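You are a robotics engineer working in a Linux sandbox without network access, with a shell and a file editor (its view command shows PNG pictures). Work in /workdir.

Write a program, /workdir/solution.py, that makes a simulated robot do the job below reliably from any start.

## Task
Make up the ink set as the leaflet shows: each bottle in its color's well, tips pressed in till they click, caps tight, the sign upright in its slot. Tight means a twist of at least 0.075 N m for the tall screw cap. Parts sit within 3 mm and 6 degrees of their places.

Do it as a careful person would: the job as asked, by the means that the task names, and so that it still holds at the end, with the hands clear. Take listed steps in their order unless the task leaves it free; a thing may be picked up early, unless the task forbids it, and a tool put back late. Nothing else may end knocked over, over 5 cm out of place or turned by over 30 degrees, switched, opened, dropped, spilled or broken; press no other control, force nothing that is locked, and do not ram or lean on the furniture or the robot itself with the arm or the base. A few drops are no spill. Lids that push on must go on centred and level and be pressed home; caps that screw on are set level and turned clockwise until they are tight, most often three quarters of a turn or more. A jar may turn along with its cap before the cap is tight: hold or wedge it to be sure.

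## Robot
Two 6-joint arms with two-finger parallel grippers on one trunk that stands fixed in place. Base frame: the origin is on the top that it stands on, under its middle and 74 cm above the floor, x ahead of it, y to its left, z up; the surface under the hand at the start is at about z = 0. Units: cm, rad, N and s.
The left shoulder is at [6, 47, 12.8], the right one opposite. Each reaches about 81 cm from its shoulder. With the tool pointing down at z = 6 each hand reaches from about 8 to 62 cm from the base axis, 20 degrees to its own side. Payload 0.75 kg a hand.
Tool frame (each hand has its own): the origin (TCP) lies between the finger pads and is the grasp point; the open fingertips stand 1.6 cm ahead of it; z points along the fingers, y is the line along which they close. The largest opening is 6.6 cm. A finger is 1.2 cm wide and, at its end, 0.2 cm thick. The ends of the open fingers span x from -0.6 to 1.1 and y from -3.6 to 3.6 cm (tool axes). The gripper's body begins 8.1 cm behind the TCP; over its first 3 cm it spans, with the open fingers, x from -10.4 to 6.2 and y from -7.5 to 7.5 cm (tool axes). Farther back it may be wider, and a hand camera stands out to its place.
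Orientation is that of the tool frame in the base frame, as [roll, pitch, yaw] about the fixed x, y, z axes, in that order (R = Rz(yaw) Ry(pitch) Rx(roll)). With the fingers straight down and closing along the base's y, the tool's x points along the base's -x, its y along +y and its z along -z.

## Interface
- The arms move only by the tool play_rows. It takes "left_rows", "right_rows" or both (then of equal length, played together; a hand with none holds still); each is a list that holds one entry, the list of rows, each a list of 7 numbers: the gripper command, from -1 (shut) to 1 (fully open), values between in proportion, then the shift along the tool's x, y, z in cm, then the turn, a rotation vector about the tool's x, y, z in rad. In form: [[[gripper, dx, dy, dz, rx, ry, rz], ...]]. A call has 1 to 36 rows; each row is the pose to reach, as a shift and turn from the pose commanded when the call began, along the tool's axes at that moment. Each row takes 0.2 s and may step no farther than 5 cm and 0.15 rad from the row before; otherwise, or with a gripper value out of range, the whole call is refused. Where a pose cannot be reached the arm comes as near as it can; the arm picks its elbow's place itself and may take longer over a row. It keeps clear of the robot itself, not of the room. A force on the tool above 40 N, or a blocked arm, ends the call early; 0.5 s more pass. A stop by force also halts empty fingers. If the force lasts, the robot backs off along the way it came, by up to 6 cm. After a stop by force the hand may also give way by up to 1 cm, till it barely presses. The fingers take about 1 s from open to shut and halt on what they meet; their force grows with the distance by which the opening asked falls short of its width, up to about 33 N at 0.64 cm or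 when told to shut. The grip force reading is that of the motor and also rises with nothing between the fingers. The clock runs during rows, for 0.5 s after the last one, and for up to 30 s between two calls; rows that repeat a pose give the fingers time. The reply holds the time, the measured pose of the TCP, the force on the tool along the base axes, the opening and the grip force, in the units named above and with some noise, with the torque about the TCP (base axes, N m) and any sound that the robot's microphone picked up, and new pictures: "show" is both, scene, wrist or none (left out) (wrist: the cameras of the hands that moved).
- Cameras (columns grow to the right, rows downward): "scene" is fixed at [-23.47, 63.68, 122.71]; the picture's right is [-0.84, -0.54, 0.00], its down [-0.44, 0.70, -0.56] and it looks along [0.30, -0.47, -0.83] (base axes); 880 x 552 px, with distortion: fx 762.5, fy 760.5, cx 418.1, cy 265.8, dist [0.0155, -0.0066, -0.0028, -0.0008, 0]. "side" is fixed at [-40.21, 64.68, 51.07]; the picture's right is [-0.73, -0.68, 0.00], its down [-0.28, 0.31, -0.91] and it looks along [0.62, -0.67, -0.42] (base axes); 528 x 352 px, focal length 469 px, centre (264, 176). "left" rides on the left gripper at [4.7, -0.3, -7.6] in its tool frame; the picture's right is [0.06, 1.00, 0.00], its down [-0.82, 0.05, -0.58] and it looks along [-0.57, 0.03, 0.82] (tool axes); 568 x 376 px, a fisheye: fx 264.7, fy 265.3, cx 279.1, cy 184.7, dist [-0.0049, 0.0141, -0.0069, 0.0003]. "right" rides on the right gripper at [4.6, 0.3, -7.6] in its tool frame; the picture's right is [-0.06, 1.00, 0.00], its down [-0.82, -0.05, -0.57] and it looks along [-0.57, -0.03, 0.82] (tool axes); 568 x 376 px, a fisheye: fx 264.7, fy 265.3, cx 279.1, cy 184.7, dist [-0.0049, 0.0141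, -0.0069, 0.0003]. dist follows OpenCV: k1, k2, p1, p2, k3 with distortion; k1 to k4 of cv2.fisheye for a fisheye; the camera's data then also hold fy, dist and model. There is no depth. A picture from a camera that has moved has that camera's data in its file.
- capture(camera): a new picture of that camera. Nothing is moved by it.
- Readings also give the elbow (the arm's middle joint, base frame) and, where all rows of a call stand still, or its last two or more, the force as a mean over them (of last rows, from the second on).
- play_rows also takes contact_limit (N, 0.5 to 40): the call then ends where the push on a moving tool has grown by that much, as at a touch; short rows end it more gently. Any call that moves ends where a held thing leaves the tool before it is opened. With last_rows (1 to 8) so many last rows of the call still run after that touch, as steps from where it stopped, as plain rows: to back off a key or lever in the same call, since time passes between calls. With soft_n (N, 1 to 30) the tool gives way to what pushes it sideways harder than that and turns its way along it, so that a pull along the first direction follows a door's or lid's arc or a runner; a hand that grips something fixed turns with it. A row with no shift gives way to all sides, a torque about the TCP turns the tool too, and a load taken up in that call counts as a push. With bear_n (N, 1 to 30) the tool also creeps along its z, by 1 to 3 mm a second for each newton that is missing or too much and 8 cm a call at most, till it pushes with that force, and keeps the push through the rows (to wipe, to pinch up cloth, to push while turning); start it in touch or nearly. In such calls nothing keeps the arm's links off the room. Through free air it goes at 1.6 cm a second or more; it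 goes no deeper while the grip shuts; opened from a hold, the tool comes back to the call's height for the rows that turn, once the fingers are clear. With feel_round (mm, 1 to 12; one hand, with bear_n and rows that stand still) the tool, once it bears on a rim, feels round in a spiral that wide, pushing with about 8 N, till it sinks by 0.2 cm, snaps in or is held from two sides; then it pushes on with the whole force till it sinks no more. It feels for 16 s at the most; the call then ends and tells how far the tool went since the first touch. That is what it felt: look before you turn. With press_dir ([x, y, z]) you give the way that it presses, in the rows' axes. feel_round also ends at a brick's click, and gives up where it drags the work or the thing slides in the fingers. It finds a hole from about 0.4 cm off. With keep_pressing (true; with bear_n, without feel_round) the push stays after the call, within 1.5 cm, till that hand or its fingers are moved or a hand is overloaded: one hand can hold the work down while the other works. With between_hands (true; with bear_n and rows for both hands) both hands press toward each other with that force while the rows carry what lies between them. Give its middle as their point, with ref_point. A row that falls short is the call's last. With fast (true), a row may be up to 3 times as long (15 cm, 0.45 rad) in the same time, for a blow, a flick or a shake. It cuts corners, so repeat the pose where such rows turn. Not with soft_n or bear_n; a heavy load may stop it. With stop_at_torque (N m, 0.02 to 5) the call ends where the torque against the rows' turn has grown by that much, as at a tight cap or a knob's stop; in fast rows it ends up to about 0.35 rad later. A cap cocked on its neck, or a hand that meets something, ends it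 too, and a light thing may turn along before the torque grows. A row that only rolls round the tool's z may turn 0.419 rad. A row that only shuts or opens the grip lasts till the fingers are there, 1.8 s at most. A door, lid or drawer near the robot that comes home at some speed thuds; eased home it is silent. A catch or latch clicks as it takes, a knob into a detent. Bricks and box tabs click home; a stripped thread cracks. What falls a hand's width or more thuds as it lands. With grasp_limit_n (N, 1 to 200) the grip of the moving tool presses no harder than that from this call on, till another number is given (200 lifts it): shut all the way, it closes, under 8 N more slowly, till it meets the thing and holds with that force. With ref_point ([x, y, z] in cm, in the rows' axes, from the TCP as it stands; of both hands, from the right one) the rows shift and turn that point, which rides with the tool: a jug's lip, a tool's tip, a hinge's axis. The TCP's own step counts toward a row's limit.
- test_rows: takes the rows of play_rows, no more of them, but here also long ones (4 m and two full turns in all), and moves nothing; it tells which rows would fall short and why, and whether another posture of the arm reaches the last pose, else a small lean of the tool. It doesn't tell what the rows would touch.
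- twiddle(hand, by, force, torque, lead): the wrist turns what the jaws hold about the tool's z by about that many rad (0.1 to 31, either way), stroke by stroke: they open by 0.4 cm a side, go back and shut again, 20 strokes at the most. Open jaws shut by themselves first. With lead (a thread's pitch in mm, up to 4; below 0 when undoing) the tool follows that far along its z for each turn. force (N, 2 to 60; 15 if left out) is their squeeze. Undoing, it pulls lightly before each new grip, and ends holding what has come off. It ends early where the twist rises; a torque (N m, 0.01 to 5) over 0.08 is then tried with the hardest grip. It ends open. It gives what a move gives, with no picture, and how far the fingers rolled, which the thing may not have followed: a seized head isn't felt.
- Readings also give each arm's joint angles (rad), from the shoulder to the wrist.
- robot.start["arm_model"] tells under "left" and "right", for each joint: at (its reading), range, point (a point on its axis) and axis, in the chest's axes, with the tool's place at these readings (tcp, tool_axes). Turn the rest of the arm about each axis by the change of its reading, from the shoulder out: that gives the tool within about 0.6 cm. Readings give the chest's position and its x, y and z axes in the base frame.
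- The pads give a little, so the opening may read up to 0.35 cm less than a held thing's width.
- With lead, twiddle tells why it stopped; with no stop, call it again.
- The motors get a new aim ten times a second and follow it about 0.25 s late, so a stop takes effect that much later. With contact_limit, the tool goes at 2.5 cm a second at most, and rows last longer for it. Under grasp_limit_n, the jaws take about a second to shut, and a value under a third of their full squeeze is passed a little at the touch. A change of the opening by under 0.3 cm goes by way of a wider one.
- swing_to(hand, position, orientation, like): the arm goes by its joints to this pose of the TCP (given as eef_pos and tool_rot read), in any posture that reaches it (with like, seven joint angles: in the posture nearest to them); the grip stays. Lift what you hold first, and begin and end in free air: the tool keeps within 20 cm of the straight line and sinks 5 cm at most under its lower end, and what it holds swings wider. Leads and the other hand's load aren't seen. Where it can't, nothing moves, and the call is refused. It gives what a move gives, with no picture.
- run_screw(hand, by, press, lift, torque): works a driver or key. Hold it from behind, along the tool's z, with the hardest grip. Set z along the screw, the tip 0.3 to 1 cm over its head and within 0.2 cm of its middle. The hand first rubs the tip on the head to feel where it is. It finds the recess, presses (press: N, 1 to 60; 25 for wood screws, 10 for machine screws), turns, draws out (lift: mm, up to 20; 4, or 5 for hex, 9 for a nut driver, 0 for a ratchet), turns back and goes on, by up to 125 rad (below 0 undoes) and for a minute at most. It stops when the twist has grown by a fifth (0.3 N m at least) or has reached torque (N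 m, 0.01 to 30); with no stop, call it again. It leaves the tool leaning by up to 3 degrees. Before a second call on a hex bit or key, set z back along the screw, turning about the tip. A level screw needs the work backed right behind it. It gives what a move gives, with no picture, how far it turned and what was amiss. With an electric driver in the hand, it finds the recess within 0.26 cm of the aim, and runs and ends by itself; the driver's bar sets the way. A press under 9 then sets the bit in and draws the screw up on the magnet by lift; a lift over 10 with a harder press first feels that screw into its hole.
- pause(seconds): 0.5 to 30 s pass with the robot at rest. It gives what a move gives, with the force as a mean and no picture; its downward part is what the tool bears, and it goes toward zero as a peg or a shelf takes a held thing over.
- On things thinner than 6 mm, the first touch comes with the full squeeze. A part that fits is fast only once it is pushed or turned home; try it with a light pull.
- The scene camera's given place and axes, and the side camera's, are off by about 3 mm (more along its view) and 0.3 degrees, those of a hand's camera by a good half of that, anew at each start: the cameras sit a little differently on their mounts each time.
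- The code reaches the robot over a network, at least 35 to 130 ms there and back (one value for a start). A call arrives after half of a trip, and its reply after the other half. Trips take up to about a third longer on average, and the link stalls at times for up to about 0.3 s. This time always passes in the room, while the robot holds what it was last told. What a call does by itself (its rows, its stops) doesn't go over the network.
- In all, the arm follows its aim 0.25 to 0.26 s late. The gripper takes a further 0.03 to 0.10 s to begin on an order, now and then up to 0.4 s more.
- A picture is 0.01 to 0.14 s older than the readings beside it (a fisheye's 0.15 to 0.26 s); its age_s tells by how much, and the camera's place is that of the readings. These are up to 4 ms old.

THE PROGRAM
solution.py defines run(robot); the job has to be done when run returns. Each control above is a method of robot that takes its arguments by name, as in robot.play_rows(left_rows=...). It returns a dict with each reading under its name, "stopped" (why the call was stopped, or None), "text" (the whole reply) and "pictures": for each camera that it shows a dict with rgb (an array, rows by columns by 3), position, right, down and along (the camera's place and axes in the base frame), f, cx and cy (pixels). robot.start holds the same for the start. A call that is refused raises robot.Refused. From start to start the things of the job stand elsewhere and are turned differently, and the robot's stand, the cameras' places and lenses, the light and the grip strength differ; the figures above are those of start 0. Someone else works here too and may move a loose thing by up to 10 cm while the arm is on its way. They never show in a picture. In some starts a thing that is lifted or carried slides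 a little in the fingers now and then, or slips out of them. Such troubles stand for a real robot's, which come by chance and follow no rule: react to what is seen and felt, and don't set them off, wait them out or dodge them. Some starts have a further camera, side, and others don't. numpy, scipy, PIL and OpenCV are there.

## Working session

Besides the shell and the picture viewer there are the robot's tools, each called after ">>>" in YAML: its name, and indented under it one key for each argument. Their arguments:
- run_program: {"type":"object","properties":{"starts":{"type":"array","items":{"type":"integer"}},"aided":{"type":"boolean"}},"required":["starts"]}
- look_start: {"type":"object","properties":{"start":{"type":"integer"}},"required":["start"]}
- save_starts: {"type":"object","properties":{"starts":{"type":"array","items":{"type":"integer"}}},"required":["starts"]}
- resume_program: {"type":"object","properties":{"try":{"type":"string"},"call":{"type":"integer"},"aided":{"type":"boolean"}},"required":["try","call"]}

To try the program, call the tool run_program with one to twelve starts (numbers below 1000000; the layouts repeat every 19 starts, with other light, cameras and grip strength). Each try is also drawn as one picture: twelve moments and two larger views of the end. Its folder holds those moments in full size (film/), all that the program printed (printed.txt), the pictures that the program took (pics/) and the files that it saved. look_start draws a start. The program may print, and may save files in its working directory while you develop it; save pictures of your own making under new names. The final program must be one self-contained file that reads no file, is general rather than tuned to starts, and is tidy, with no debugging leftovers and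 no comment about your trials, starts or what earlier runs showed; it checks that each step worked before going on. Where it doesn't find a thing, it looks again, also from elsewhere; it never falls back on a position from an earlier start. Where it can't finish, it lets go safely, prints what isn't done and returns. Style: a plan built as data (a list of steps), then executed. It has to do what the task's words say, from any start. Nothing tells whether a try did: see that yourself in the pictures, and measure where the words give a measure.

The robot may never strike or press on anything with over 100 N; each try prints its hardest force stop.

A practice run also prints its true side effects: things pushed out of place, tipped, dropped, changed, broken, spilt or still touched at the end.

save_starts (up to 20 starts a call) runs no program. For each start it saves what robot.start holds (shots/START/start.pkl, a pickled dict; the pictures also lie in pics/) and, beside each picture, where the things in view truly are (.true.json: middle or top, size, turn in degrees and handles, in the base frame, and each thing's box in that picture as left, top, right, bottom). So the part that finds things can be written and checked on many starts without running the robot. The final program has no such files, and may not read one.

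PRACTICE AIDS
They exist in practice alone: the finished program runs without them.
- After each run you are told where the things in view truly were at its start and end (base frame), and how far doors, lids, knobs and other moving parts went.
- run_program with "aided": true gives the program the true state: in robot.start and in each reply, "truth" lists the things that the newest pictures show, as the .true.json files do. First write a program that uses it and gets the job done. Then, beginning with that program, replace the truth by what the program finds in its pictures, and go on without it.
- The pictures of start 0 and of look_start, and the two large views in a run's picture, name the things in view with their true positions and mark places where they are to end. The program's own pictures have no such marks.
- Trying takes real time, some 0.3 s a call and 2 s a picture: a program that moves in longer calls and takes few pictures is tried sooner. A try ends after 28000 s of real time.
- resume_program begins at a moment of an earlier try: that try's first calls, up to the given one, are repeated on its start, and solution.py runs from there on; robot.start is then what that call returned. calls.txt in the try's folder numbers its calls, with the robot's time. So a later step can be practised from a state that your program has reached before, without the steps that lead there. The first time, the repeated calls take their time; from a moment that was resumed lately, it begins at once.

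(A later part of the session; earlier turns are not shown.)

```bash
cd /workdir/dev; wc -l src/*; cat src/p8_job.py
```

```text
  162 src/p1_geometry.py
   78 src/p2_models.py
  381 src/p3_vision.py
  199 src/p4_finding.py
  328 src/p5_arm.py
  101 src/p6_planning.py
  257 src/p7_bench.py
  367 src/p8_job.py
   48 src/p9_plan.py
 1921 total
# ---------------------------------------------------------------------------------------------
# Handling parts
# ---------------------------------------------------------------------------------------------

STROKE, THREAD = 5.0, 4 * np.pi  # how far a cap turns in one grip, and in all

# The spiral of offsets at which a part feels for its opening, with x toward the arm's foot.
FEELERS = np.array([0.04 * X + apply(turn(Z * 2.4 * count), 0.012 * count * X) for count in range(15)])


class Job(Bench):
    def __init__(self, robot):
        super().__init__(robot)
        self.taken_from = self.last_grip = None
        self.setbacks = []
        self.on_bottle = {}  # the cap that has been put on each bottle

    def lose(self, part, why):
        part.lost_at, part.pose, part.fitted = part.middle, None, False
        self.false_leads.append(part.lost_at)
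        self.on_bottle = {key: other for key, other in self.on_bottle.items() if other is not part}
        raise Trouble(f"the {part.name} {why}")

    def confirm(self, part, views):
        """Check in fresh views that a part rests where it is thought to, and refine its pose.

        Whether a cap still sits on its bottle is left for the fingers to tell.
        """
        others = self.solids(part)
        pose, score, weight = refined(views, part, part.pose, others, 0.12 if part.fitted else 0.6)
        TRACE("confirm", part.name, round(score, 2), round(weight), twist_between(part.pose, pose) * np.repeat([10, 57], 3), ERROR(part, inverse(self.board) @ pose), KEEP("confirm", part, views, part.pose, pose, others))
        is_absent = score < 0.4 * part.sure and weight > 4
        if not is_absent and (part.kind is not CAP or open_at_foot(views, pose, others) > -0.7):
            part.pose = pose
        elif part not in self.on_bottle.values():
            self.lose(part, "is not as it was")

    def found_at_goal(self, parts, goal):
        """One of these parts that went missing close to the goal, if it turns out to sit there."""
        for part in parts:
            if part.lost_at is not None and np.linalg.norm(part.lost_at[:2] - goal[:2, 3]) < 4:
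                views = self.look_round(middle_of(part.kind, goal), Y)
                pose, score, weight = refined(views, part, goal, self.solids(), 0.12)
                TRACE("at goal", part.name, round(score, 2), round(weight), KEEP("goal", part, views, goal, pose, self.solids()))
                if score > 0.7 * part.sure and weight > 8:
                    part.pose, part.lost_at, part.fitted = pose, None, True
                    return part
        return None

    def locate(self, parts):
        """Those of these like parts whose place is known, after looking again for any that have gone missing."""
        for part in parts:
            if part.pose is None and (part.lost_at is not None or all(other.pose is None for other in parts)):
                self.search([part], self.fixed_views(), part.lost_at)
                part.lost_at = None
        return [part for part in parts if part.pose is not None]

    def close_on(self, arm, part):
        arm.set_jaws(0)
        TRACE("closed", part.name, arm.opening)
        if not self.is_holding(arm, part):
            arm.set_jaws(part.jaws)
            self.lose(part, "was not between the fingers")

    @staticmethod
    def is_holding(arm, part):
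        return max(2 * part.kind.radius - 0.5, EMPTY) < arm.opening < 2 * part.kind.radius + 0.2

    def reach_round(self, arm, part, grip):
        """Bring the open fingers round a part, looking at it twice on the way."""
        arm.asked_opening = part.jaws
        self.visit(arm, arm.lifted(arm.reach(part.pose @ grip), part.kind.height - part.kind.grip + 3))
        self.confirm(part, [self.look(arm)])
        arm.follow(arm.line_to(arm.swung(arm.reach(part.pose @ grip), 0.5), step=1.2))
        self.confirm(part, [self.look(arm)])
        if not arm.settle(part.pose @ grip, part.kind.pad, 0.11):
            raise Trouble(f"the fingers do not get round the {part.name}")

    def pick(self, part, move):
        arm, part.pose = move.arm, move.source
        TRACE("PICK", part.name, arm.side, "tilt", round(np.degrees(np.arctan2(move.grip[0, 2], -move.grip[2, 2]))), "cost", round(move.cost, 2), part.middle, "UL"[lean(part.pose) > 1], "->", move.target[:3, 3], "UL"[lean(move.target) > 1])
        self.last_grip = arm, arm.reach(move.source @ move.grip)
        self.reach_round(arm, part, move.grip)
        self.close_on(arm, part)
        pad = shift(*part.kind.pad)
        slip = twist_between(pad, inverse(arm.tool) @ part.pose @ move.grip @ pad)
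        TRACE("slip", slip * np.repeat([10, 57], 3))
        arm.held = nudged(pad, slip * (1, 0, 1, 0, 1, 0)) @ inverse(move.grip @ pad)  # the fingers centre and align it
        arm.part, arm.gripped, self.taken_from = part, arm.held, inverse(self.board) @ part.pose
        arm.rise(5)

    def check_hold(self, arm, thoroughly=False):
        """See whether the part is still held and how it sits.  Gives the shift from the tool as seen to as read.

        A hand cannot tell how far off the part is that it holds, and of the sign it sees only the edge.  For
        these the other hand has a look.
        """
        view, part = self.look(arm), arm.part
        if not self.is_holding(arm, part):
            raise Trouble(f"the {part.name} has slipped")
        correction, across = arm.tool @ arm.mount @ inverse(view.pose), []
        if thoroughly or part is self.sign:
            other, (front, flank) = self.other(arm), arm.tool[:3, :2].T
            aslant = unit(1.2 * flank * np.sign(flank @ (other.place - part.middle)) - front + 0.2 * Z)
            across = self.look_at(part.middle, -X if part is self.sign else aslant)
            self.go_home(other)
        tool = inverse(correction) @ arm.tool
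        view.pose = tool @ arm.mount
        views = across if part is self.sign else [view, *across]
        stayed = fit_in_hand(views, part, tool @ arm.gripped, tool, self.solids(part))
        slid = slid_in_hand(views, part, tool @ arm.held, tool, self.solids(part))
        TRACE("inhand" + "+" * len(across), part.name, *[(float(round(s.score, 2)), str(twist_between(arm.gripped, inverse(tool) @ s.pose) * np.repeat([10, 57], 3))) for s in (stayed, slid)[:1 + (slid.score > stayed.score + 0.04)]], round(stayed.weight), ERROR(part, inverse(self.board) @ tool @ arm.gripped), ERROR(part, inverse(self.board) @ (slid if slid.score > stayed.score + (0.05 if across else 0.2) else stayed).pose), KEEP("inhand", part, views, tool @ arm.gripped, stayed.pose, (tool, [tuple(s) for s in self.solids(part)], self.board)))
        has_slid = slid.score > stayed.score + (0.05 if across else 0.2)
        arm.held = inverse(tool) @ (slid if has_slid else stayed).pose
        has_slid and TRACE("SLID")
        if thoroughly:
            arm.gripped = arm.held
        return correction

    def carry_over(self, arm, pose):
        self.travel(arm, arm.lifted(arm.reach(pose @ inverse(arm.held)), 4.2))

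    def lower(self, arm, target, depth, force, offset=np.zeros(3)):
        """Lower the held part to a pose that lies that deep within an opening.  Tells by how much it falls short."""
        def mouth():
            return raised(shift(*offset) @ target, depth + 0.2) @ inverse(arm.held)

        arm.follow(arm.line_to(arm.swung(arm.reach(mouth()), 1.4), step=1.0))
        correction = self.check_hold(arm)
        arm.settle(correction @ mouth(), arm.held[:3, 3], arm.part.kind.seating.play if depth else 0.3)
        arm.push(arm.held[:3, 3], depth + 0.6, force)
        TRACE("LOWERED", arm.part.name, offset, twist_between(target, inverse(correction) @ arm.tool @ arm.held) * np.repeat([10, 57], 3))
        if not self.is_holding(arm, arm.part):
            raise Trouble(f"the {arm.part.name} has slipped")
        short = (inverse(correction) @ arm.tool @ arm.held)[2, 3] - target[2, 3]
        arm.relax()
        return short

    def insert(self, arm, target):
        """Put the held part into its place, feeling round if it catches."""
        part, seating, clicks = arm.part, arm.part.kind.seating, arm.clicks
        offsets = iter(apply(turn(Z * heading(arm.place - target[:3, 3])), FEELERS))
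        self.carry_over(arm, raised(target, seating.depth))
        for _ in range(seating.rounds):
            self.check_hold(arm, thoroughly=True)
            if np.linalg.norm(apply(arm.held, Z * part.kind.grip) - part.kind.pad) > seating.slide:
                raise Trouble(f"the {part.name} has slid in the fingers")
            for offset in itertools.islice(offsets, seating.tries):
                if self.lower(arm, target, seating.depth, seating.force, offset) < seating.near or arm.clicks > clicks:
                    return
            arm.rise(4)
        raise Trouble(f"the {part.name} does not go in")

    def let_go(self, arm, part, pose, fitted=False):
        arm.set_jaws(part.jaws)
        part.pose, part.fitted, part.jaws = pose, fitted, jaws_for(part.kind)
        arm.part = self.last_grip = None
        arm.rise(part.kind.height - part.kind.grip + 3)

    def set_down(self, arm, pose):
        if arm.part is self.sign:
            self.insert(arm, pose)
        else:
            self.carry_over(arm, pose)
            self.check_hold(arm)
            self.lower(arm, pose, 0, 3)
        self.let_go(arm, arm.part, pose)

    def put_away(self, arm):
        """Stand the held part on a free spot that suits the grip, or else put it back where it was."""
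        planner = GripPlanner(self.arms, arm.part, self.solids(arm.part))
        poses = [standing(*spot, yaw) for spot in self.free_spots(arm.part)[:4] for yaw in ANY_TURN]
        best = cheapest(Hold(planner.strain(arm, pose @ inverse(arm.held)), pose) for pose in poses)
        self.set_down(arm, best.pose if best else self.board @ self.taken_from)

    def fetch(self, part, goal):
        """Take up a part in a grip that fits its goal, if need be by way of free spots on the table."""
        for _ in range(4):
            planner = GripPlanner(self.arms, part, self.solids(part), self.setbacks)
            move, direct = planner.first_move(part.pose, goal, self.free_spots(part))
            self.pick(part, move)
            if direct:
                return move.arm, move.target
            self.set_down(move.arm, move.target)
        raise Trouble(f"the {part.name} cannot be brought to its place")

    def set_aside(self, part):
        """Stand a part on a free spot.  Tells whether it could be gripped."""
        for spot in self.free_spots(part)[:3]:
            with contextlib.suppress(NoGrip):
                self.set_down(*self.fetch(part, standing(*spot)))
                return True
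        return False

    def fetch_any(self, parts, goal):
        """Take up the leftmost spare one of these parts that can be brought to the goal, making room if need be."""
        spare = sorted(self.locate([part for part in parts if not part.fitted]), key=lambda part: -part.middle[1])
        if not spare:
            raise Missing(f"no {parts[0].name} is to be found")
        for part in spare:
            with contextlib.suppress(NoGrip):
                return self.fetch(part, goal)
        gaps = {other: np.linalg.norm(other.middle - spare[0].middle) for other in self.loose_parts()}
        neighbours = [other for other in sorted(gaps, key=gaps.get) if gaps[other] < 8 and other not in spare]
        if any(self.set_aside(other) for other in neighbours):
            raise Trouble(f"the {spare[0].name} was hemmed in")
        spare[0].jaws = max(spare[0].jaws - 0.5, jaws_for(spare[0].kind, 0.6))
        self.lose(spare[0], "cannot be gripped as it seems to lie")

    def recover(self, trouble):
        """After trouble: put away what is still held, note what is gone, and lift the hands clear."""
        if self.last_grip:
            self.setbacks.append(Setback(*self.last_grip, np.inf if isinstance(trouble, NoWay) else 2))
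            self.last_grip = None
        for arm in self.arms:
            arm.relax()
            if arm.part:
                with contextlib.suppress(Trouble):
                    if arm.opening > EMPTY:
                        arm.rise(3)
                        self.put_away(arm)
            if arm.part:
                part, arm.part = arm.part, None
                part.lost_at, part.pose = np.r_[arm.tool[:2, 3], floor_height(arm.tool[:2, 3]) + 1], None
                arm.set_jaws(part.jaws)
            if arm.asked_opening == 0:
                arm.set_jaws(arm.opening + 1.5)
            if arm.tool[2, 3] < 16 and arm_room(arm, arm.lifted(arm.q, 5)) > 0:
                arm.rise(5)

    # The steps of the job

    def clear_corners(self):
        """Move parts out to free spots if no hand would get at them once the wells are full."""
        solids = self.fixed + FULL_WELLS + moved(self.sign.pose, SIGN.solids)
        for part in self.loose_parts():
            if not GripPlanner(self.arms, part, solids).can_grip(part.pose):
                self.set_aside(part)

    def seat_bottle(self, colour):
        bottle, goal = self.bottles[colour], shift(*COLOURS[colour].well, TRAY_Z)
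        if bottle.fitted or self.found_at_goal([bottle], goal):
            return
        arm, target = self.fetch_any([bottle], goal)
        self.insert(arm, target)
        self.let_go(arm, bottle, target, fitted=True)
        self.confirm(bottle, [self.look(arm)])

    def press_tip_in(self, colour):
        goal = raised(self.bottles[colour].pose, TIP_HOME)
        tip = self.found_at_goal(self.tips, raised(goal, 0.3))
        if tip:
            self.press_home(tip)
        else:
            arm, target = self.fetch_any(self.tips, goal)
            self.insert(arm, target)
            self.let_go(arm, arm.part, goal, fitted=True)

    def press_home(self, tip):
        """Bear with the fingertips on the shoulder of a tip that has dropped into its neck."""
        arm, tip.pose, grip = self.grip_from_above(tip, raised(grip_pose(TIP, 0), 1.3))
        self.reach_round(arm, tip, grip)
        clicks = arm.clicks
        arm.set_jaws(0)
        arm.push(TIP.pad, 1.2, 22)
        arm.relax()
        self.let_go(arm, tip, raised(tip.pose, -0.3), fitted=True)
        if arm.clicks == clicks:
            self.lose(tip, "has not clicked")

    def put_cap_on(self, colour):
        goal = raised(self.bottles[colour].pose, CAP_LOOSE)
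        cap = self.found_at_goal(self.caps, goal)
        if cap:
            self.on_bottle[colour] = cap
            return
        arm, target = self.fetch_any(self.caps, goal)
        self.insert(arm, target)
        self.on_bottle[colour], arm.part.turned = arm.part, 0.0
        self.let_go(arm, arm.part, target, fitted=True)

    def grip_from_above(self, part, grip):
        """The nearer arm, a spin of the part's pose, and a grip that is as upright as that arm's reach allows."""
        arm = min(self.arms, key=lambda arm: np.linalg.norm(arm.place - part.middle))
        pose = shift(*part.pose[:3, 3]) @ turn(Z * heading(part.middle - arm.place))
        for tilt in np.arange(0, 0.15, 0.01):
            leaning = grip @ shift(z=1) @ turn(Y * -tilt) @ shift(z=-1)
            if arm.joints_for(pose @ leaning, 0.13) is not None:
                TRACE("above", arm.side, tilt, arm.joints_for(pose @ leaning))
                return arm, pose, leaning
        raise Trouble(f"no hand reaches the {part.name} from above")

    def screw_cap_on(self, colour):
        if colour not in self.on_bottle:
            self.put_cap_on(colour)
        cap = self.on_bottle[colour]
        arm, cap.pose, grip = self.grip_from_above(cap, shift(z=3.1) @ pointing_down(0, 0))
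        grip = grip @ turn(Z * -STROKE / 2)
        self.reach_round(arm, cap, grip)
        wound_back = arm.q
        while True:
            self.close_on(arm, cap)
            tight, angle = self.twist(arm)
            cap.turned += angle
            cap.pose[2, 3] = TRAY_Z + np.interp(cap.turned, (0, THREAD), (CAP_LOOSE, CAP_TIGHT))
            TRACE("TWISTED", tight, round(cap.turned, 2), arm.tool[:3, 3])
            arm.relax()
            arm.set_jaws(cap.jaws)
            if tight or cap.turned > 2 * THREAD:
                break
            arm.follow([arm.q + JOINT[ROLL] * (wound_back - arm.q)])
            arm.settle(cap.pose @ grip, CAP.pad, 0.12, leeway=0.3)
        arm.rise(5)
        if not tight or cap.turned < THREAD / 2:
            raise Trouble("the cap does not screw down")

    def twist(self, arm):
        """Turn the gripped cap clockwise by one stroke.  Tells whether it came tight, and how far it went."""
        start, clockwise, stops = arm.q, JOINT[ROLL] * arm.sign, 0
        arm.play(arm.aims_for([arm.swung(arm.q, -0.3)]))
        while stops < 2 and (arm.q - start) @ clockwise < STROKE - 0.25 * (not stops):
            left = STROKE - (arm.q - start) @ clockwise
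            angles = np.arange(1, 7) * 0.025 if stops else np.arange(0.15, left, 0.15)
            free = arm.play([arm.aim + clockwise * angle for angle in angles], stop_at_torque=0.12)
            stops = 0 if free else stops + 1
            TRACE("  twist", free, round((arm.q - start) @ clockwise, 3), round((arm.aim - arm.q) @ clockwise, 3), arm.reply[arm.side + "_wrist_torque"], arm.reply[arm.side + "_wrist_force"], arm.tool[:3, 3], arm.opening)
        return stops == 2, (arm.q - start) @ clockwise

    def find_sign(self):
        """Look at the holder and the slot from more and more sides, until the sign shows in one of them."""
        sign, views, places = self.sign, [], (self.board @ SIGN_IN_HOLDER, SIGN_IN_SLOT)
        for sides in ((-X - Y, Y - X), (-X, Z - X), (-Y, Y)):
            views += [view for side in sides for view in self.look_at(middle_of(SIGN, SIGN_IN_HOLDER), side)]
            best = max((refined(views, sign, pose, self.solids(sign)) for pose in places), key=lambda one: one.score)
            TRACE("sign", round(best.score, 2), round(best.weight), ERROR(sign, inverse(self.board) @ best.pose))
            if best.score > 0.4 * sign.sure:
                sign.pose = best.pose
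                return sign
        raise Missing("the sign is not to be found")

    def stand_sign(self):
        arm, target = self.fetch(self.find_sign(), SIGN_IN_SLOT)
        self.insert(arm, target)
        self.balance_sign(arm)
        self.let_go(arm, self.sign, target, fitted=True)
        if not self.sign_stands_true(arm):
            raise Trouble("the sign leans")

    def balance_sign(self, arm):
        """Ease the fingers off the sign.  Whenever it topples through the slot's play, they stand it up again."""
        for _ in range(12):
            arm.set_jaws(0.8, rest=8)
            arm.set_jaws(self.sign.jaws, rest=3)
            if self.sign_stands_true(arm):
                return
            arm.nudge(FINGERTIP, SLOT_X)

    def sign_stands_true(self, arm):
        """Look from the other hand's side at whether the sign's top is right over the slot."""
        self.sign.pose = SIGN_IN_SLOT
        self.confirm(self.sign, self.look_at(self.sign.middle, arm.sign * Y - X))
        TRACE("RESULT", arm.side, "held" if arm.part else "free", round(np.degrees(self.sign.pose[0, 2]), 2), (apply(self.sign.pose, Z * SIGN.height) - apply(SIGN_IN_SLOT, Z * SIGN.height)) * 10)
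        return np.linalg.norm(apply(self.sign.pose, Z * SIGN.height) - apply(SIGN_IN_SLOT, Z * SIGN.height)) < 0.28

    def clear_hands(self):
        for arm in self.arms:
            self.go_home(arm)
```

```bash
cd /workdir/dev; W=150 ./tr 052_start319970 400 480
```

```text
[400 738s] closed tip 1.37
[400 738s] slip [-1.17 -0.12 -1.45 -0.21 -0.18 -0.14]
[401 739s] travel right 0 3 1.9 [1.24 0.57 1. -0.08 1.3 0.06]
[403 744s] tray [-0.68 0.13] sum [-0.88 0.59] -0.2
[403 744s] travel left 0 0 1.9 [0.62 -0.3 2.23 0.71 0.93 -1.34]
[405 748s] travel left 0 0 1.9 [0.1 -0.45 1.9 0. 1.6 0.]
[406 752s] inhand+ tip (0.44, '[-0.12 0.11 -0.31 0.02 0. -0.01]') (0.54, '[0.57 0.11 -1.85 0.02 -0.79 -0.01]') 24 err[-0.4 1.8 -2.9] tilt 0/2 err[-1. 
[406 752s] SLID
[408 755s] tray [-0.08 -0.03] sum [-0.96 0.55] -0.16
[408 755s] inhand tip (0.56, '[0.02 0.03 0.05 0.01 0.03 -0.]') 15 err[-0.3 0.5 -1.2] tilt 1/2 err[-0.3 0.5 -1.2] tilt 1/2 
[412 760s] push 0.22 N 1.0 [-0.2 3.32 1.61 0.01 -3.58 0.03] [0.2 0.23] [0.7, 3.9, 3.8] 1.37
[413 760s] push 0.44 N 3.1 [0.04 6.21 3.16 0. -3.54 1.13] [-0.1 -0.17] [-0.3, -0.4, 4.2] 1.37
[414 761s] push 0.53 N 5.7 [0.14 7.97 2.94 0.02 -4.17 1.25] [-0.11 -0.03] [1.0, 2.4, 8.1] 1.37
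[415 762s] push 0.69 N 8.0 [-0.15 10.34 3.67 0.37 -2.05 -0.02] [-0.27 -0.74] [-2.3, -7.2, 6.7] 1.37
[416 763s] push 0.74 N 11.0 [-0.1 11.14 3.86 0.35 -2.86 0.09] [-0.26 -0.63] [4.1, 7.0, 14.8] 1.37
[417 764s] push 0.91 N 13.4 [0.23 13.39 5.34 1.43 -4.64 0.96] [-0.67 -0.55] [6.0, 15.2, 20.4] 1.37
[418 764s] push 0.92 N 17.2 [0.19 12.65 6.94 0.68 -5.53 0.4] [-0.56 -0.79] [4.1, 11.4, 21.9] 1.33
[418 764s] LOWERED tip [-0.01 -0.04 0.] [-0.39 -1.26 0.62 -0.38 0.26 -0.16]
[421 768s] tray [0.1 -0.08] sum [-0.85 0.47] -0.13
[421 768s] travel left 0 0 1.9 [0.62 -0.33 2.18 0.39 1.07 -1.12]
[423 772s] travel left 0 0 1.9 [0.1 -0.45 1.9 0. 1.6 0.]
[424 776s] inhand+ tip (0.49, '[0.14 -0.09 0.1 -0.01 0.1 0.]') 22 err[-0.6 0.2 -0.6] tilt 0/1 err[-0.5 0.1 -0.7] tilt 0/1 
[426 778s] tray [-0.18 -0.11] sum [-1.03 0.35] -0.17
[426 778s] inhand tip (0.59, '[0.2 -0.05 -0.24 -0.01 0.07 0.]') 15 err[-0.5 -0.1 -1.2] tilt 1/1 err[-0.6 -0.4 -1.] tilt 1/1 
[435 788s] BLOCKED
[437 789s] push 0.03 N 1.8 [-1. 1.64 -2.25 1.98 2.61 0.09] [0.11 -0.1] [-4.8, -13.2, 8.3] 1.37
[438 790s] push 0.04 N 4.9 [-1.7 2.37 -3.53 2.06 7.11 0.27] [0.22 -0.86] [-3.2, -13.9, 10.8] 1.37
[439 791s] push 0.06 N 8.0 [-1.37 3. -4.49 1.51 9.23 2.83] [0.06 -1.06] [-2.3, -9.1, 16.1] 1.37
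[440 792s] push 0.06 N 11.9 [-1.84 2.06 -2.35 2.16 6.29 0.17] [0.24 -0.98] [2.6, 5.9, 27.7] 1.33
[441 793s] push 0.12 N 17.0 [-2.15 -1.32 4.45 1.66 7.51 1.98] [-0.16 -2.8] [2.8, 2.4, 29.8] 1.33
[441 793s] LOWERED tip [-0. -0.03 0.] [-0.08 -3.69 13.55 0.14 1.06 -1.13]
[444 796s] tray [0.19 0.37] sum [-0.84 0.72] -0.11
[444 796s] travel left 0 0 1.9 [0.64 -0.33 2.15 0.38 1.09 -1.08]
[446 800s] travel left 0 0 1.8 [0.1 -0.45 1.9 0. 1.6 0.]
[447 804s] inhand+ tip (0.48, '[-0.2 -0.12 0.48 -0.02 -0.02 0.]') 23 err[-0.9 1. -1.] tilt 2/2 err[-0.7 1.2 -1.4] tilt 2/2 
[449 806s] tray [-0.28 -0.12] sum [-1.13 0.6] -0.21
[449 806s] inhand tip (0.57, '[0.01 -0.08 0.02 -0.01 -0.05 0.]') 15 err[-0.7 0.9 -1.] tilt 1/2 err[-0.7 0.8 -1.1] tilt 1/2 
[457 815s] BLOCKED
[459 817s] push 0.05 N 1.8 [-1.55 1.54 -1.01 2.01 0.18 -0.24] [0.48 0.01] [-2.4, -10.2, 11.8] 1.33
[460 818s] push 0.08 N 3.3 [-1.94 5.64 -7.87 2.01 7.69 0.13] [0.66 -0.12] [-4.2, -14.8, 11.6] 1.33
[461 818s] push 0.08 N 6.6 [-2.11 5.93 -8.17 2.34 7.12 -1.23] [0.76 0.04] [0.2, -1.7, 22.6] 1.33
[462 819s] push 0.08 N 10.3 [-2.16 5.36 -7.09 2.26 5.88 -0.33] [0.8 0.05] [2.7, 4.0, 29.3] 1.33
[463 820s] push 0.09 N 14.1 [-2.72 4.55 -6.21 2.06 10.36 1.] [0.73 -1.17] [2.7, 4.0, 30.0] 1.33
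[464 821s] push 0.16 N 17.5 [-4.08 4.66 -4.47 4.88 12.17 -2.47] [0.61 -2.] [4.8, 7.3, 36.7] 1.33
[464 821s] LOWERED tip [-0.04 -0.03 0.] [-0.15 -1.83 12.68 0.02 0.42 -0.]
[466 823s] TROUBLE the tip does not go in 
[469 826s] travel right 0 3 1.9 [0.86 0.26 1.77 0.03 0.86 -0.37]
[471 830s] inhand tip (-0.0, '[0.28 -0.01 0.17 -0. -0.01 0.]') (0.61, '[-4.72 -0.13 0.1 -0.03 -24.69 0.]') 15 err[0.4 1.4 0.5] tilt 0/25 err[-0.3 -0.6
[471 830s] SLID
[473 833s] inhand tip (0.05, '[0.19 -0.01 0.14 -0. -0. 0.]') (0.5, '[-4.64 -0.18 -0.06 -0.04 -24.59 0.]') 15 err[0.4 2.1 -0.2] tilt 23/1 err[-0.2 0. 0
[473 833s] SLID
[478 838s] push 0.19 N 0.9 [-0.65 4.9 -1.34 0.59 0.42 -0.55] [0. -0.26] [-1.6, -1.7, 5.2] 1.37
[479 839s] push 0.21 N 5.7 [-0.65 5.22 -1.22 0.59 0.05 -0.51] [0.01 -0.26] [-7.4, -9.3, 8.2] 1.37
[479 839s] LOWERED tip [0. 0. 0.] [-1.15 1.39 0.07 -0.28 0.2 -0.04]
```

```bash
cd /workdir/dev; cat src/p2_models.py src/p5_arm.py
```

```text
# ---------------------------------------------------------------------------------------------
# The station and the parts
# ---------------------------------------------------------------------------------------------

Colour = namedtuple("Colour", "hue width well")
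COLOURS = {
    "red": Colour(356, 14, (-3.4, 7.0)),
    "orange": Colour(22, 10, (-3.4, 0.0)),
    "yellow": Colour(52, 11, (-3.4, -7.0)),
    "green": Colour(130, 35, (3.4, 7.0)),
    "blue": Colour(222, 18, (3.4, 0.0)),
    "purple": Colour(268, 24, (3.4, -7.0)),
}
BOARD_Z, TRAY_Z, WELL_Z = 1.2, 3.22, 4.78
BOARD = np.array([[-16.33, -31.43], [17.5, 31.43]])
TRAY = np.array([[-7.3, -10.66], [8.65, 10.66]])
WELL_OUTSIDE, WELL_INSIDE = 1.85, 1.5
SLOT_X, SLOT_Z, HOLDER_X = 7.55, 4.3, 14.6
LABEL = block((-16.1, 19, 0), (-14.3, 30, BOARD_Z))
LEAFLET = shift(19.2) @ turn(Y * np.radians(30))

FLOORS = [block((-200, -200, -9), (200, 200, 0)), block((*BOARD[0], -9), (*BOARD[1], BOARD_Z))]
STATION = [block((*TRAY[0], 0), (*TRAY[1], TRAY_Z))]
STATION += [block((-WELL_OUTSIDE,) * 3, (WELL_OUTSIDE, WELL_OUTSIDE, WELL_Z), shift(*colour.well))
            for colour in COLOURS.values()]
FIXTURES = [block((-0.6, -4.5, 0), (0.6, 4.5, SLOT_Z), shift(SLOT_X)),
            block((-0.9, -4.8, 0), (0.9, 4.8, 2.4), shift(HOLDER_X)),
            block((0, -21, 0), (0.6, 21, 30), LEAFLET),
            block((19.2, -21, 0), (35, 21, 0.2))]
FIXTURES += [post(1.0, 0, 2.0, shift(x, y)) for x in (-5.0, -11.0) for y in (-16.1, -22.1, -28.1)]
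FULL_WELLS = [post(1.7, 0, 13, shift(*colour.well)) for colour in COLOURS.values()]
WALLS = [block((36, -200, 0), (200, 200, 200)), block((-200, -200, 0), (200, -68, 200))]

# The robot's own mast, in its base frame.
MAST = [post(5.2, 0, 4.5), post(4.2, 4.5, 10), rod((-1, 0, 9), (-11, 0, 40), 3), post(11, 36, 70, shift(-8))]

# How a part goes into its place: how far it sinks and with how much play, with what force, and how near to
# the bottom it has to come (a tip has to click); how far it may have slid in the fingers by then; and how many
# rounds of how many tries it is given.
Seating = namedtuple("Seating", "depth play force near slide rounds tries")

# A kind of part: its height and half its width, the height at which it is gripped and by which point of
# the pads, its seating, the turns about its axis that leave it the same, the outline (radius, z) of what is
# round about it, and the solids that stand for it as an obstacle.
Kind = namedtuple("Kind", "name height radius grip pad seating spins profile solids")
QUARTER_TURNS, ANY_TURN = np.arange(4) * np.pi / 2, np.arange(16) * np.pi / 8
BOTTLE = Kind("bottle", 6.2, 1.4, 3.1, (0.3, 0, 0.9), Seating(WELL_Z - TRAY_Z, 0.06, 4, 0.6, 1.0, 3, 5), QUARTER_TURNS,
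              [(0, 4.9), (0.86, 4.9), (0.86, 6.2), (0, 6.2)],
              [block((-1.6, -1.6, 0), (1.6, 1.6, 1.7)), block((-1.4, -1.4, 1.7), (1.4, 1.4, 4.5)), post(0.9, 4.5, 6.2)])
TIP = Kind("tip", 3.2, 0.75, 1.22, (0.35, 0, 1.35), Seating(0.7, 0.06, 16, -np.inf, 0.45, 3, 1), ANY_TURN,
           [(0, 0), (0.55, 0), (0.55, 0.7), (0.75, 0.7), (0.75, 1.6), (0.3, 2.0), (0.18, 3.2), (0, 3.2)],
           [post(0.75, 0, 2.0), post(0.4, 2.0, 3.2)])
CAP = Kind("cap", 4.2, 1.25, 2.3, (0.3, 0, 0.9), Seating(0.7, 0.06, 8, 0.4, 0.7, 3, 1), ANY_TURN,
           [(0, 0), (1.2, 0), (1.24, 2.0), (1.19, 4.1), (1.1, 4.2), (0, 4.2)], [post(1.25, 0, 4.2)])
SIGN = Kind("sign", 12.5, 0.15, 10.7, (0.3, 0, 0.9), Seating(SLOT_Z - TRAY_Z, 0.035, 3, 0.45, np.inf, 3, 4), [0.0], [],
            [block((-4, -0.15, 0), (4, 0.15, 12.5))])

# Heights over a bottle's foot of a tip that is home, and of a cap that is loose and tight.
TIP_HOME, CAP_LOOSE, CAP_TIGHT = 5.5, 5.5, 5.0
SIGN_IN_HOLDER = shift(HOLDER_X, 0, BOARD_Z) @ turn(Z * np.pi / 2)
SIGN_IN_SLOT = shift(SLOT_X, 0, TRAY_Z) @ turn(Z * np.pi / 2)


def floor_height(points):
    """Height of the table, the board or the tray under these points."""
    flat = np.asarray(points)[..., :2]
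    on_board, on_tray = (((flat > low) & (flat < high)).all(-1) for low, high in (BOARD, TRAY))
    return np.where(on_tray, TRAY_Z, on_board * BOARD_Z)


def standing(x, y, yaw=0.0):
    return shift(x, y, floor_height((x, y))) @ turn(Z * yaw)


def lying(kind, x, y, yaw):
    return standing(x, y, yaw) @ shift(-kind.height / 2, 0, kind.radius) @ turn(Y * np.pi / 2)


# ---------------------------------------------------------------------------------------------
# An arm: kinematics, self-calibration, and moves that allow for the joints' friction
# ---------------------------------------------------------------------------------------------

WAIST, SHOULDER, ELBOW, FOREARM, WRIST, ROLL = range(6)
UPPER_ARM, FOREARM_LENGTH, HAND_LENGTH = (5.955, 0, 30.0), 30.0, 19.97
JOINT_LOW = np.array([-1.2, -1.3, 0.31, -2.0, 0.25, -2.9])
JOINT_HIGH = np.array([2.4, 1.25, 2.9, 2.0, 2.18, 2.9])
STIFFNESS = np.array([43, 265, 227, 10.4, 37, 10.4])  # N m per rad
HOME = np.array([0.1, -0.45, 1.9, 0, 1.6, 0])
JOINT = np.eye(6)
FINE_JOINTS = JOINT[[FOREARM, WRIST, SHOULDER]]
WIDEST, EMPTY = 6.6, 0.03  # readings of the opening

# How far the true arm is likely to differ from its readings: the six joints' zeros, the place of its
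# foot, the place and turn of its tool, and the sag of shoulder and elbow.
ERROR_SPREAD = np.r_[[0.02, 0.012, 0.012, 0.05, 0.05, 0.04], [0.8, 0.8, 0.4], [0.12] * 3, [0.003] * 3, [0.012] * 2]
POSE_NOISE = np.r_[[0.04] * 3, [0.002] * 3]

# The hand in the tool frame.  A finger is given by cuts across it: z, x from and to, and y from and to,
# counted from its pad.  Behind the fingers come the rail, the two cameras and the body.
FINGER = np.array([[1.63, -0.2, 0.92, 0, 0.25], [0.9, -0.45, 1.1, 0.03, 0.5], [0, -0.75, 1.35, 0.12, 0.95],
                   [-1, -1.1, 1.6, 0.2, 1.45], [-2, -1.45, 1.9, 0.3, 1.9], [-3, -1.8, 2.2, 0.3, 2.4],
                   [-4, -2.15, 2.5, 0.3, 2.9], [-5, -2.5, 2.8, 0.3, 3.6], [-6.2, -2.6, 2.8, 0.3, 3.6]])
FINGERTIP = (0.36, 0, 1.63)
HAND_BLOCKS = [((-2, -7.5, -10), (2.6, 7.5, -7)), ((3.5, -1.4, -9.5), (6.2, 1.4, -7)),
               ((-11.3, -2.5, -13), (-4, 2.5, -8.1)), ((-4, -2.8, -22), (2.2, 2.8, -10))]


def skin(low, high, step=1.4):
    grid = np.array(list(itertools.product(*(np.linspace(a, b, int((b - a) / step) + 2) for a, b in zip(low, high)))))
    return grid[((grid == low) | (grid == high)).any(1)]


HAND_POINTS = np.vstack([skin(*corners) for corners in HAND_BLOCKS])
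HAND_CORE = skin((-0.7, -4, -17), (0.7, 4, -4.4), 4)
FINGER_POINTS = np.unique(np.vstack([skin((x0, y0, z), (x1, y1, z), 1.0) for z, x0, x1, y0, y1 in FINGER]), axis=0)


def both_fingers(points, opening):
    return [(points + Y * opening / 2) * (1, side, 1) for side in (-1, 1)]


class Trouble(Exception):
    """A step has not worked out."""

    attempts_used = 1


class Missing(Trouble):
    """A search of the whole table has not turned a part up."""

    attempts_used = 4


class NoWay(Trouble):
    """A hand cannot get to a place without meeting something."""


class Arm:
    def __init__(self, robot, side):
        self.robot, self.side, self.base = robot, side, np.eye(4)
        self.part = None  # what the hand holds
        self.gripped = self.held = None  # its pose in the tool frame as it was taken, and as last seen
        self.sign = 1 if side == "right" else -1
        self.shoulder = np.add(robot.start["arm_model"][side]["point"][1], robot.start["chest position"])
        self.errors, self.covariance = np.zeros(len(ERROR_SPREAD)), np.diag(ERROR_SPREAD ** 2)
        self.balance = np.ones(3)
        self.asked_opening, self.clicks = WIDEST, 0
        self.note(robot.start)
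        self.aim = self.easy_aim()
        self.mount = inverse(self.nominal(self.q)) @ camera_pose(robot.start["pictures"][side])

    # Kinematics

    def links(self, q):
        """Frames of the elbow, the wrist and the tool in the robot's base frame."""
        elbow = shift(*self.shoulder) @ turn(Z * self.sign * q[WAIST]) @ turn(Y * q[SHOULDER]) @ shift(*UPPER_ARM)
        wrist = elbow @ turn(Y * q[ELBOW]) @ shift(z=FOREARM_LENGTH)
        tool = wrist @ turn(Z * self.sign * q[FOREARM]) @ turn(Y * q[WRIST]) @ turn(Z * self.sign * q[ROLL])
        return elbow, wrist, tool @ shift(z=HAND_LENGTH)

    def nominal(self, q):
        return self.links(q)[2]

    def tool_at(self, q, errors=None):
        """Where the tool truly is in the world at these joint readings."""
        e = self.errors if errors is None else errors
        angles = q + e[:6]
        forearm = np.sin(q[SHOULDER] + q[ELBOW])
        angles[SHOULDER] += e[15] * (np.sin(q[SHOULDER] + 0.2) + 0.6 * forearm - 1)
        angles[ELBOW] += e[16] * (forearm - 1)
        return self.base @ shift(*e[6:9]) @ self.nominal(angles) @ shift(*e[9:12]) @ turn(e[12:15])

    @property
    def tool(self):
        return self.tool_at(self.q)

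    @property
    def place(self):
        return apply(self.base, self.shoulder + self.errors[6:9])

    def slopes(self, point):
        """How a point of the tool moves for each rad of each joint."""
        return pose_jacobian(lambda q: self.tool_at(q) @ shift(*point), self.q)[:3]

    def foot(self):
        return moved(shift(*self.place[:2]), [post(10.5, 0, 1.5), post(7.5, 0, 8), post(5, 0, 15)])

    def limbs(self):
        elbow, wrist, _ = (apply(self.base, frame[:3, 3]) for frame in self.links(self.q))
        return [rod(self.place, elbow, 6), rod(elbow, wrist, 5)]

    def hand(self):
        blocks = [((-11.5, -7.5, -14), (6.5, 7.5, -6)), ((-4, -6, -23), (3, 6, -14))]
        for front, (back, x0, x1, _, thickness) in zip(FINGER[:, 0], FINGER[1:]):
            blocks += both_fingers(np.array([(x0, 0, back), (x1, thickness, front)]), self.opening)
        tool = self.tool
        return [block(*np.sort(corners, axis=0), tool) for corners in blocks]

    def nominal_joints(self, pose):
        x, y, z = pose[:3, 3] - HAND_LENGTH * pose[:3, 2] - self.shoulder
        upper, crook = np.linalg.norm(UPPER_ARM), np.arctan2(UPPER_ARM[0], UPPER_ARM[2])
        cosine = (x * x + y * y + z * z - upper ** 2 - FOREARM_LENGTH ** 2) / (2 * upper * FOREARM_LENGTH)
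        bend, bearing = np.arccos(np.clip(cosine, -1, 1)), np.arctan2(y, x)
        slope = np.arctan2(np.hypot(x, y), z)
        slope -= np.arctan2(FOREARM_LENGTH * np.sin(bend), upper + FOREARM_LENGTH * np.cos(bend))
        m = (turn(Z * bearing) @ turn(Y * (slope + bend))).T @ pose
        return np.array([self.sign * bearing, slope - crook, bend + crook, self.sign * np.arctan2(m[1, 2], m[0, 2]),
                         np.arccos(np.clip(m[2, 2], -1, 1)), self.sign * np.arctan2(m[2, 1], -m[2, 0])])

    def joints_for(self, tool, margin=0.0):
        """The joint readings that truly bring the tool to this pose, or None if it is out of reach."""
        q = self.nominal_joints(inverse(self.base @ shift(*self.errors[6:9])) @ tool
                                @ inverse(shift(*self.errors[9:12]) @ turn(self.errors[12:15]))) - self.errors[:6]
        forearm = np.sin(q[SHOULDER] + q[ELBOW])
        q[ELBOW] -= self.errors[16] * (forearm - 1)
        q[SHOULDER] -= self.errors[15] * (np.sin(q[SHOULDER] + 0.2) + 0.6 * forearm - 1)
        inside = (q > JOINT_LOW + margin).all() and (q < JOINT_HIGH - margin).all()
        return q if inside else None

    def reach(self, tool):
        q = self.joints_for(tool)
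        if q is None:
            raise NoWay(f"the {self.side} hand does not reach there")
        return q

    def swung(self, q, height):
        """Joint readings with the tool that much higher by the shoulder alone."""
        return q - JOINT[SHOULDER] * height / np.linalg.norm(self.nominal(q)[:2, 3] - self.shoulder[:2])

    def lifted(self, q, height):
        """Joint readings with the tool that much higher: straight up, unless the arm is at full stretch."""
        straight = self.joints_for(raised(self.tool_at(q), height))
        return straight if straight is not None and min(straight[ELBOW], q[ELBOW]) > 0.5 else self.swung(q, height)

    # Moves

    @staticmethod
    def slack(q):
        """By how much each joint rests beyond its aim after it has moved up, and down, in angle."""
        stretch = np.sin(q[SHOULDER] + 0.2) + np.sin(q[SHOULDER] + q[ELBOW])
        return np.array([[-2.7, 8 * stretch - 10, 1, -3, -4, -3], [2.7, 22 * stretch + 6, 15, 3, 4, 3]]) / 1000

    def note(self, reply):
        """Take in a reply.  The tool's pose is read more finely than the joints, so it refines them."""
        self.reply = reply
        self.clicks += "snap" in str(reply.get("heard"))
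        self.opening = reply[f"{self.side}_opening"]
        coarse = np.delete(reply[f"{self.side}_joint angles"], 2)
        pose = shift(*reply[f"{self.side}_eef_pos"])
        pose[:3, :3] = Rotation.from_euler("xyz", reply[f"{self.side}_tool_rot"]).as_matrix()
        weights = np.repeat([1 / 0.008, 1 / 0.0004], 3)
        rows = pose_jacobian(self.nominal, coarse) * weights[:, None]
        miss = twist_between(self.nominal(coarse), pose) * weights
        self.q = coarse + np.linalg.solve(rows.T @ rows + np.eye(6) / 0.001 ** 2, rows.T @ miss)

    def play(self, aims, rest=0, show=None, **options):
        """Send the motors through these aims.  Tells whether the robot went all the way."""
        steps, last = [], self.aim
        for aim in aims:
            twist = twist_between(self.nominal(last), self.nominal(aim))
            count = max(np.linalg.norm(twist[:3]) / 4.6, np.linalg.norm(twist[3:]) / 0.142)
            if not np.any((aim - last)[:ROLL]):
                count = abs(aim - last)[ROLL] / 0.4
            steps += list(np.linspace(last, aim, int(count) + 2)[1:])
            last = aim
        steps += [last] * rest
        while steps:
            batch, steps = steps[:36], steps[36:]
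            origin = inverse(self.nominal(self.aim))
            moves = [origin @ self.nominal(aim) for aim in batch]
            rows = [np.r_[2 * self.asked_opening / WIDEST - 1, move[:3, 3], rotvec(move)].tolist() for move in moves]
            if show and not steps:
                options["show"] = show
            reply = self.robot.play_rows(**{f"{self.side}_rows": [rows]}, **options)
            self.aim = batch[-1]
            self.note(reply)
            if reply["stopped"] or any("out of reach" in key for key in reply):
                self.aim = self.q
                return False
        return True

    def easy_aim(self):
        """The aim at which the joints stay where they are and push on nothing."""
        return self.q - self.slack(self.q).mean(0)

    def relax(self):
        self.play([self.easy_aim()])

    def aims_for(self, path):
        aims, last, aim = [], self.q, self.aim
        for q in path:
            rising, falling = self.slack(q)
            aim = np.where(q > last + 1e-6, q - rising, np.where(q < last - 1e-6, q - falling, aim))
            aims.append(aim)
            last = q
        return aims

    def follow(self, path, rest=1):
        """Move through these joint readings in free air, and learn from where the joints come to rest."""
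        aims = self.aims_for(path)
        driven = aims[-1] != self.aim
        if not self.play(aims, rest):
            raise NoWay(f"the {self.side} arm was stopped on its way")
        miss = self.q - path[-1]
        TRACE("  follow", self.side, len(path), miss * 1000, twist_between(self.tool_at(path[-1]), self.tool)[:3] * 10)
        self.aim = self.aim + miss - np.where(driven, 0.6, 1) * np.clip(miss, -0.006, 0.006)

    def rise(self, height):
        self.follow(self.line_to(self.lifted(self.q, height), step=1.5))

    def settle(self, goal, point, within, leeway=0.1):
        """Come down to a pose from a little above it, so that this point of the tool is in its place.

        The shoulder lowers it and the hand's joints, which move most finely, line it up.  Friction keeps
        the other joints where they are.  Tells whether the way down was free.
        """
        bearing = 0.0
        for attempt in range(12):
            miss = twist_between(self.tool @ shift(*point), goal @ shift(*point))
            slopes = self.slopes(point) @ FINE_JOINTS.T
            height, sideways = -miss[2], np.linalg.norm(miss[:3] - slopes[:, 2] * miss[2] / slopes[2, 2])
            astray, top = sideways > within * (1 + attempt / 12), self.tool[2, 3]
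            TRACE("  settle", miss * np.repeat([10, 57], 3), round(sideways * 10, 1))
            if attempt < 3 and (sideways > 0.45 or np.linalg.norm(miss[3:]) > 0.04 or height < -2 * leeway):
                self.follow(self.line_to(self.swung(self.reach(goal), max(height, 0.4)), step=0.7))
            elif astray or height > leeway:
                change = np.linalg.solve(slopes, miss[:3])[:2]
                change *= astray * (np.abs(change) * np.linalg.norm(slopes[:, :2], axis=0) > within / 2)
                drop = min(0.8 * height, max(0.3, 0.45 * height)) * (height > leeway)
                self.follow([self.swung(self.q + change @ FINE_JOINTS[:2], -drop)])
                is_stuck = top - self.tool[2, 3] < 0.15 * drop
                bearing = is_stuck * (bearing + 60 * drop * STIFFNESS[SHOULDER] / slopes[2, 2] ** 2)
                if bearing > 10:
                    TRACE("BLOCKED")
                    self.relax()
                    return False
            else:
                break
        return True

    def push(self, point, depth, force):
        """Take a point of the tool straight down until it has sunk that deep, bears with that force, or clicks."""
        start, top, clicks, slopes = self.q, self.tool[2, 3], self.clicks, self.slopes(point)
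        way = np.linalg.solve(slopes @ FINE_JOINTS.T, -Z) @ FINE_JOINTS  # rad for each cm
        give = -slopes[2] / 100 / STIFFNESS  # rad of aim for each newton
        origin = np.where(JOINT[SHOULDER], self.aims_for([start + way / 100])[0], self.easy_aim())
        bearing = sunk = 0.0
        for down in itertools.count(0.3, 0.4):
            steering = way * sunk + 0.6 * (start + way * sunk - self.q) + (bearing + 1) * give
            went = self.play([origin + np.where(JOINT[SHOULDER], way * down, steering)])
            bearing, sunk = max((start + way * down - self.q)[SHOULDER] / give[SHOULDER], 0), top - self.tool[2, 3]
            TRACE("  push", round(sunk, 2), "N", round(bearing, 1), (self.q - start) * 1000, (apply(self.tool, point) - apply(self.tool_at(start), point))[:2] * 10, self.reply[self.side + "_wrist_force"], self.opening)
            if not went or sunk > depth or bearing > force or self.clicks > clicks:
                break

    def nudge(self, point, x):
        """Swing a point of the tool over to this x by the hand's joints, which press only softly if they fall short."""
        change = np.linalg.solve(self.slopes(point) @ FINE_JOINTS.T, X * (x - apply(self.tool, point)[0]))[:2]
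        self.play(self.aims_for(self.line_to(self.q + change @ FINE_JOINTS[:2], step=0.4)), rest=1)

    def line_to(self, goal, start=None, step=3.0):
        """Joint readings along the joints' straight way to a goal."""
        start = self.q if start is None else start
        poses = [self.nominal(q) for q in np.linspace(start, goal, 5)]
        twists = np.array([twist_between(*pair) for pair in zip(poses, poses[1:])])
        length = (np.linalg.norm(twists.reshape(-1, 2, 3), axis=2) / (step, 0.135)).max()
        return list(np.linspace(start, goal, int(4 * length) + 2)[1:])

    def set_jaws(self, opening, **options):
        self.asked_opening = float(np.clip(opening, 0, WIDEST))
        return self.play([self.aim], **options)

    # The hand's camera

    def calibrate_mount(self, picture):
        """Find how the camera sits on its mount from where the empty fingers show."""
        view = View(picture, self.mount, self.balance)
        fit = fit_bodies([view], [Body(finger_edges(self.opening), np.eye(4), np.eye(6)[:, :3] * 0.17)], np.zeros(3))
        if fit.share > 0.5:
            self.mount = inverse(fit.poses[0]) @ self.mount

    def view(self, picture, solids, board, others, slip):
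        """Place a picture by the station in it, which refines the arm's calibration.  Gives it and the tray's pose."""
        slopes = pose_jacobian(lambda errors: self.tool_at(self.q, errors) @ self.mount, self.errors)
        doubt = slopes @ self.covariance @ slopes.T + np.diag(POSE_NOISE ** 2)
        expected = self.tool @ self.mount
        view = View(picture, expected, self.balance, solids)
        for outline in both_fingers(np.vstack([FINGER_OUTLINE, FINGER_ROOT]), self.opening):
            view.cover(apply(self.tool, outline))
        is_first = np.trace(doubt[3:, 3:]) > 0.03 ** 2
        if is_first:
            angles = np.radians(np.arange(-12, 12.1, 1.0))
            guesses = np.array([nudged(self.tool, np.r_[0, 0, 0, spin]) @ inverse(self.tool)
                                for spin in itertools.product(angles, angles, angles[::2])])
            view.pose = inverse(best_well_match(view, guesses)[0]) @ expected
            self.balance = self.balance * view.whiten()
        fit, tray = place_view(view, board, view.eye, np.linalg.cholesky(doubt), others, slip)
        if is_first and (fit.share < 0.4 or fit.found < 120):
            raise Trouble(f"the {self.side} camera does not show the tray")
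        gain = self.covariance @ slopes.T @ np.linalg.inv(doubt)
        self.errors = self.errors + gain @ twist_between(expected, view.pose)
        self.covariance = self.covariance - gain @ (doubt - fit.covariance) @ gain.T
        TRACE("  view", self.side, fit.found, round(fit.share, 2), twist_between(self.tool, view.pose @ inverse(self.mount)) * np.repeat([1, 57], 3), twist_between(expected, view.pose) * np.repeat([1, 57], 3))
        return view, tray
```

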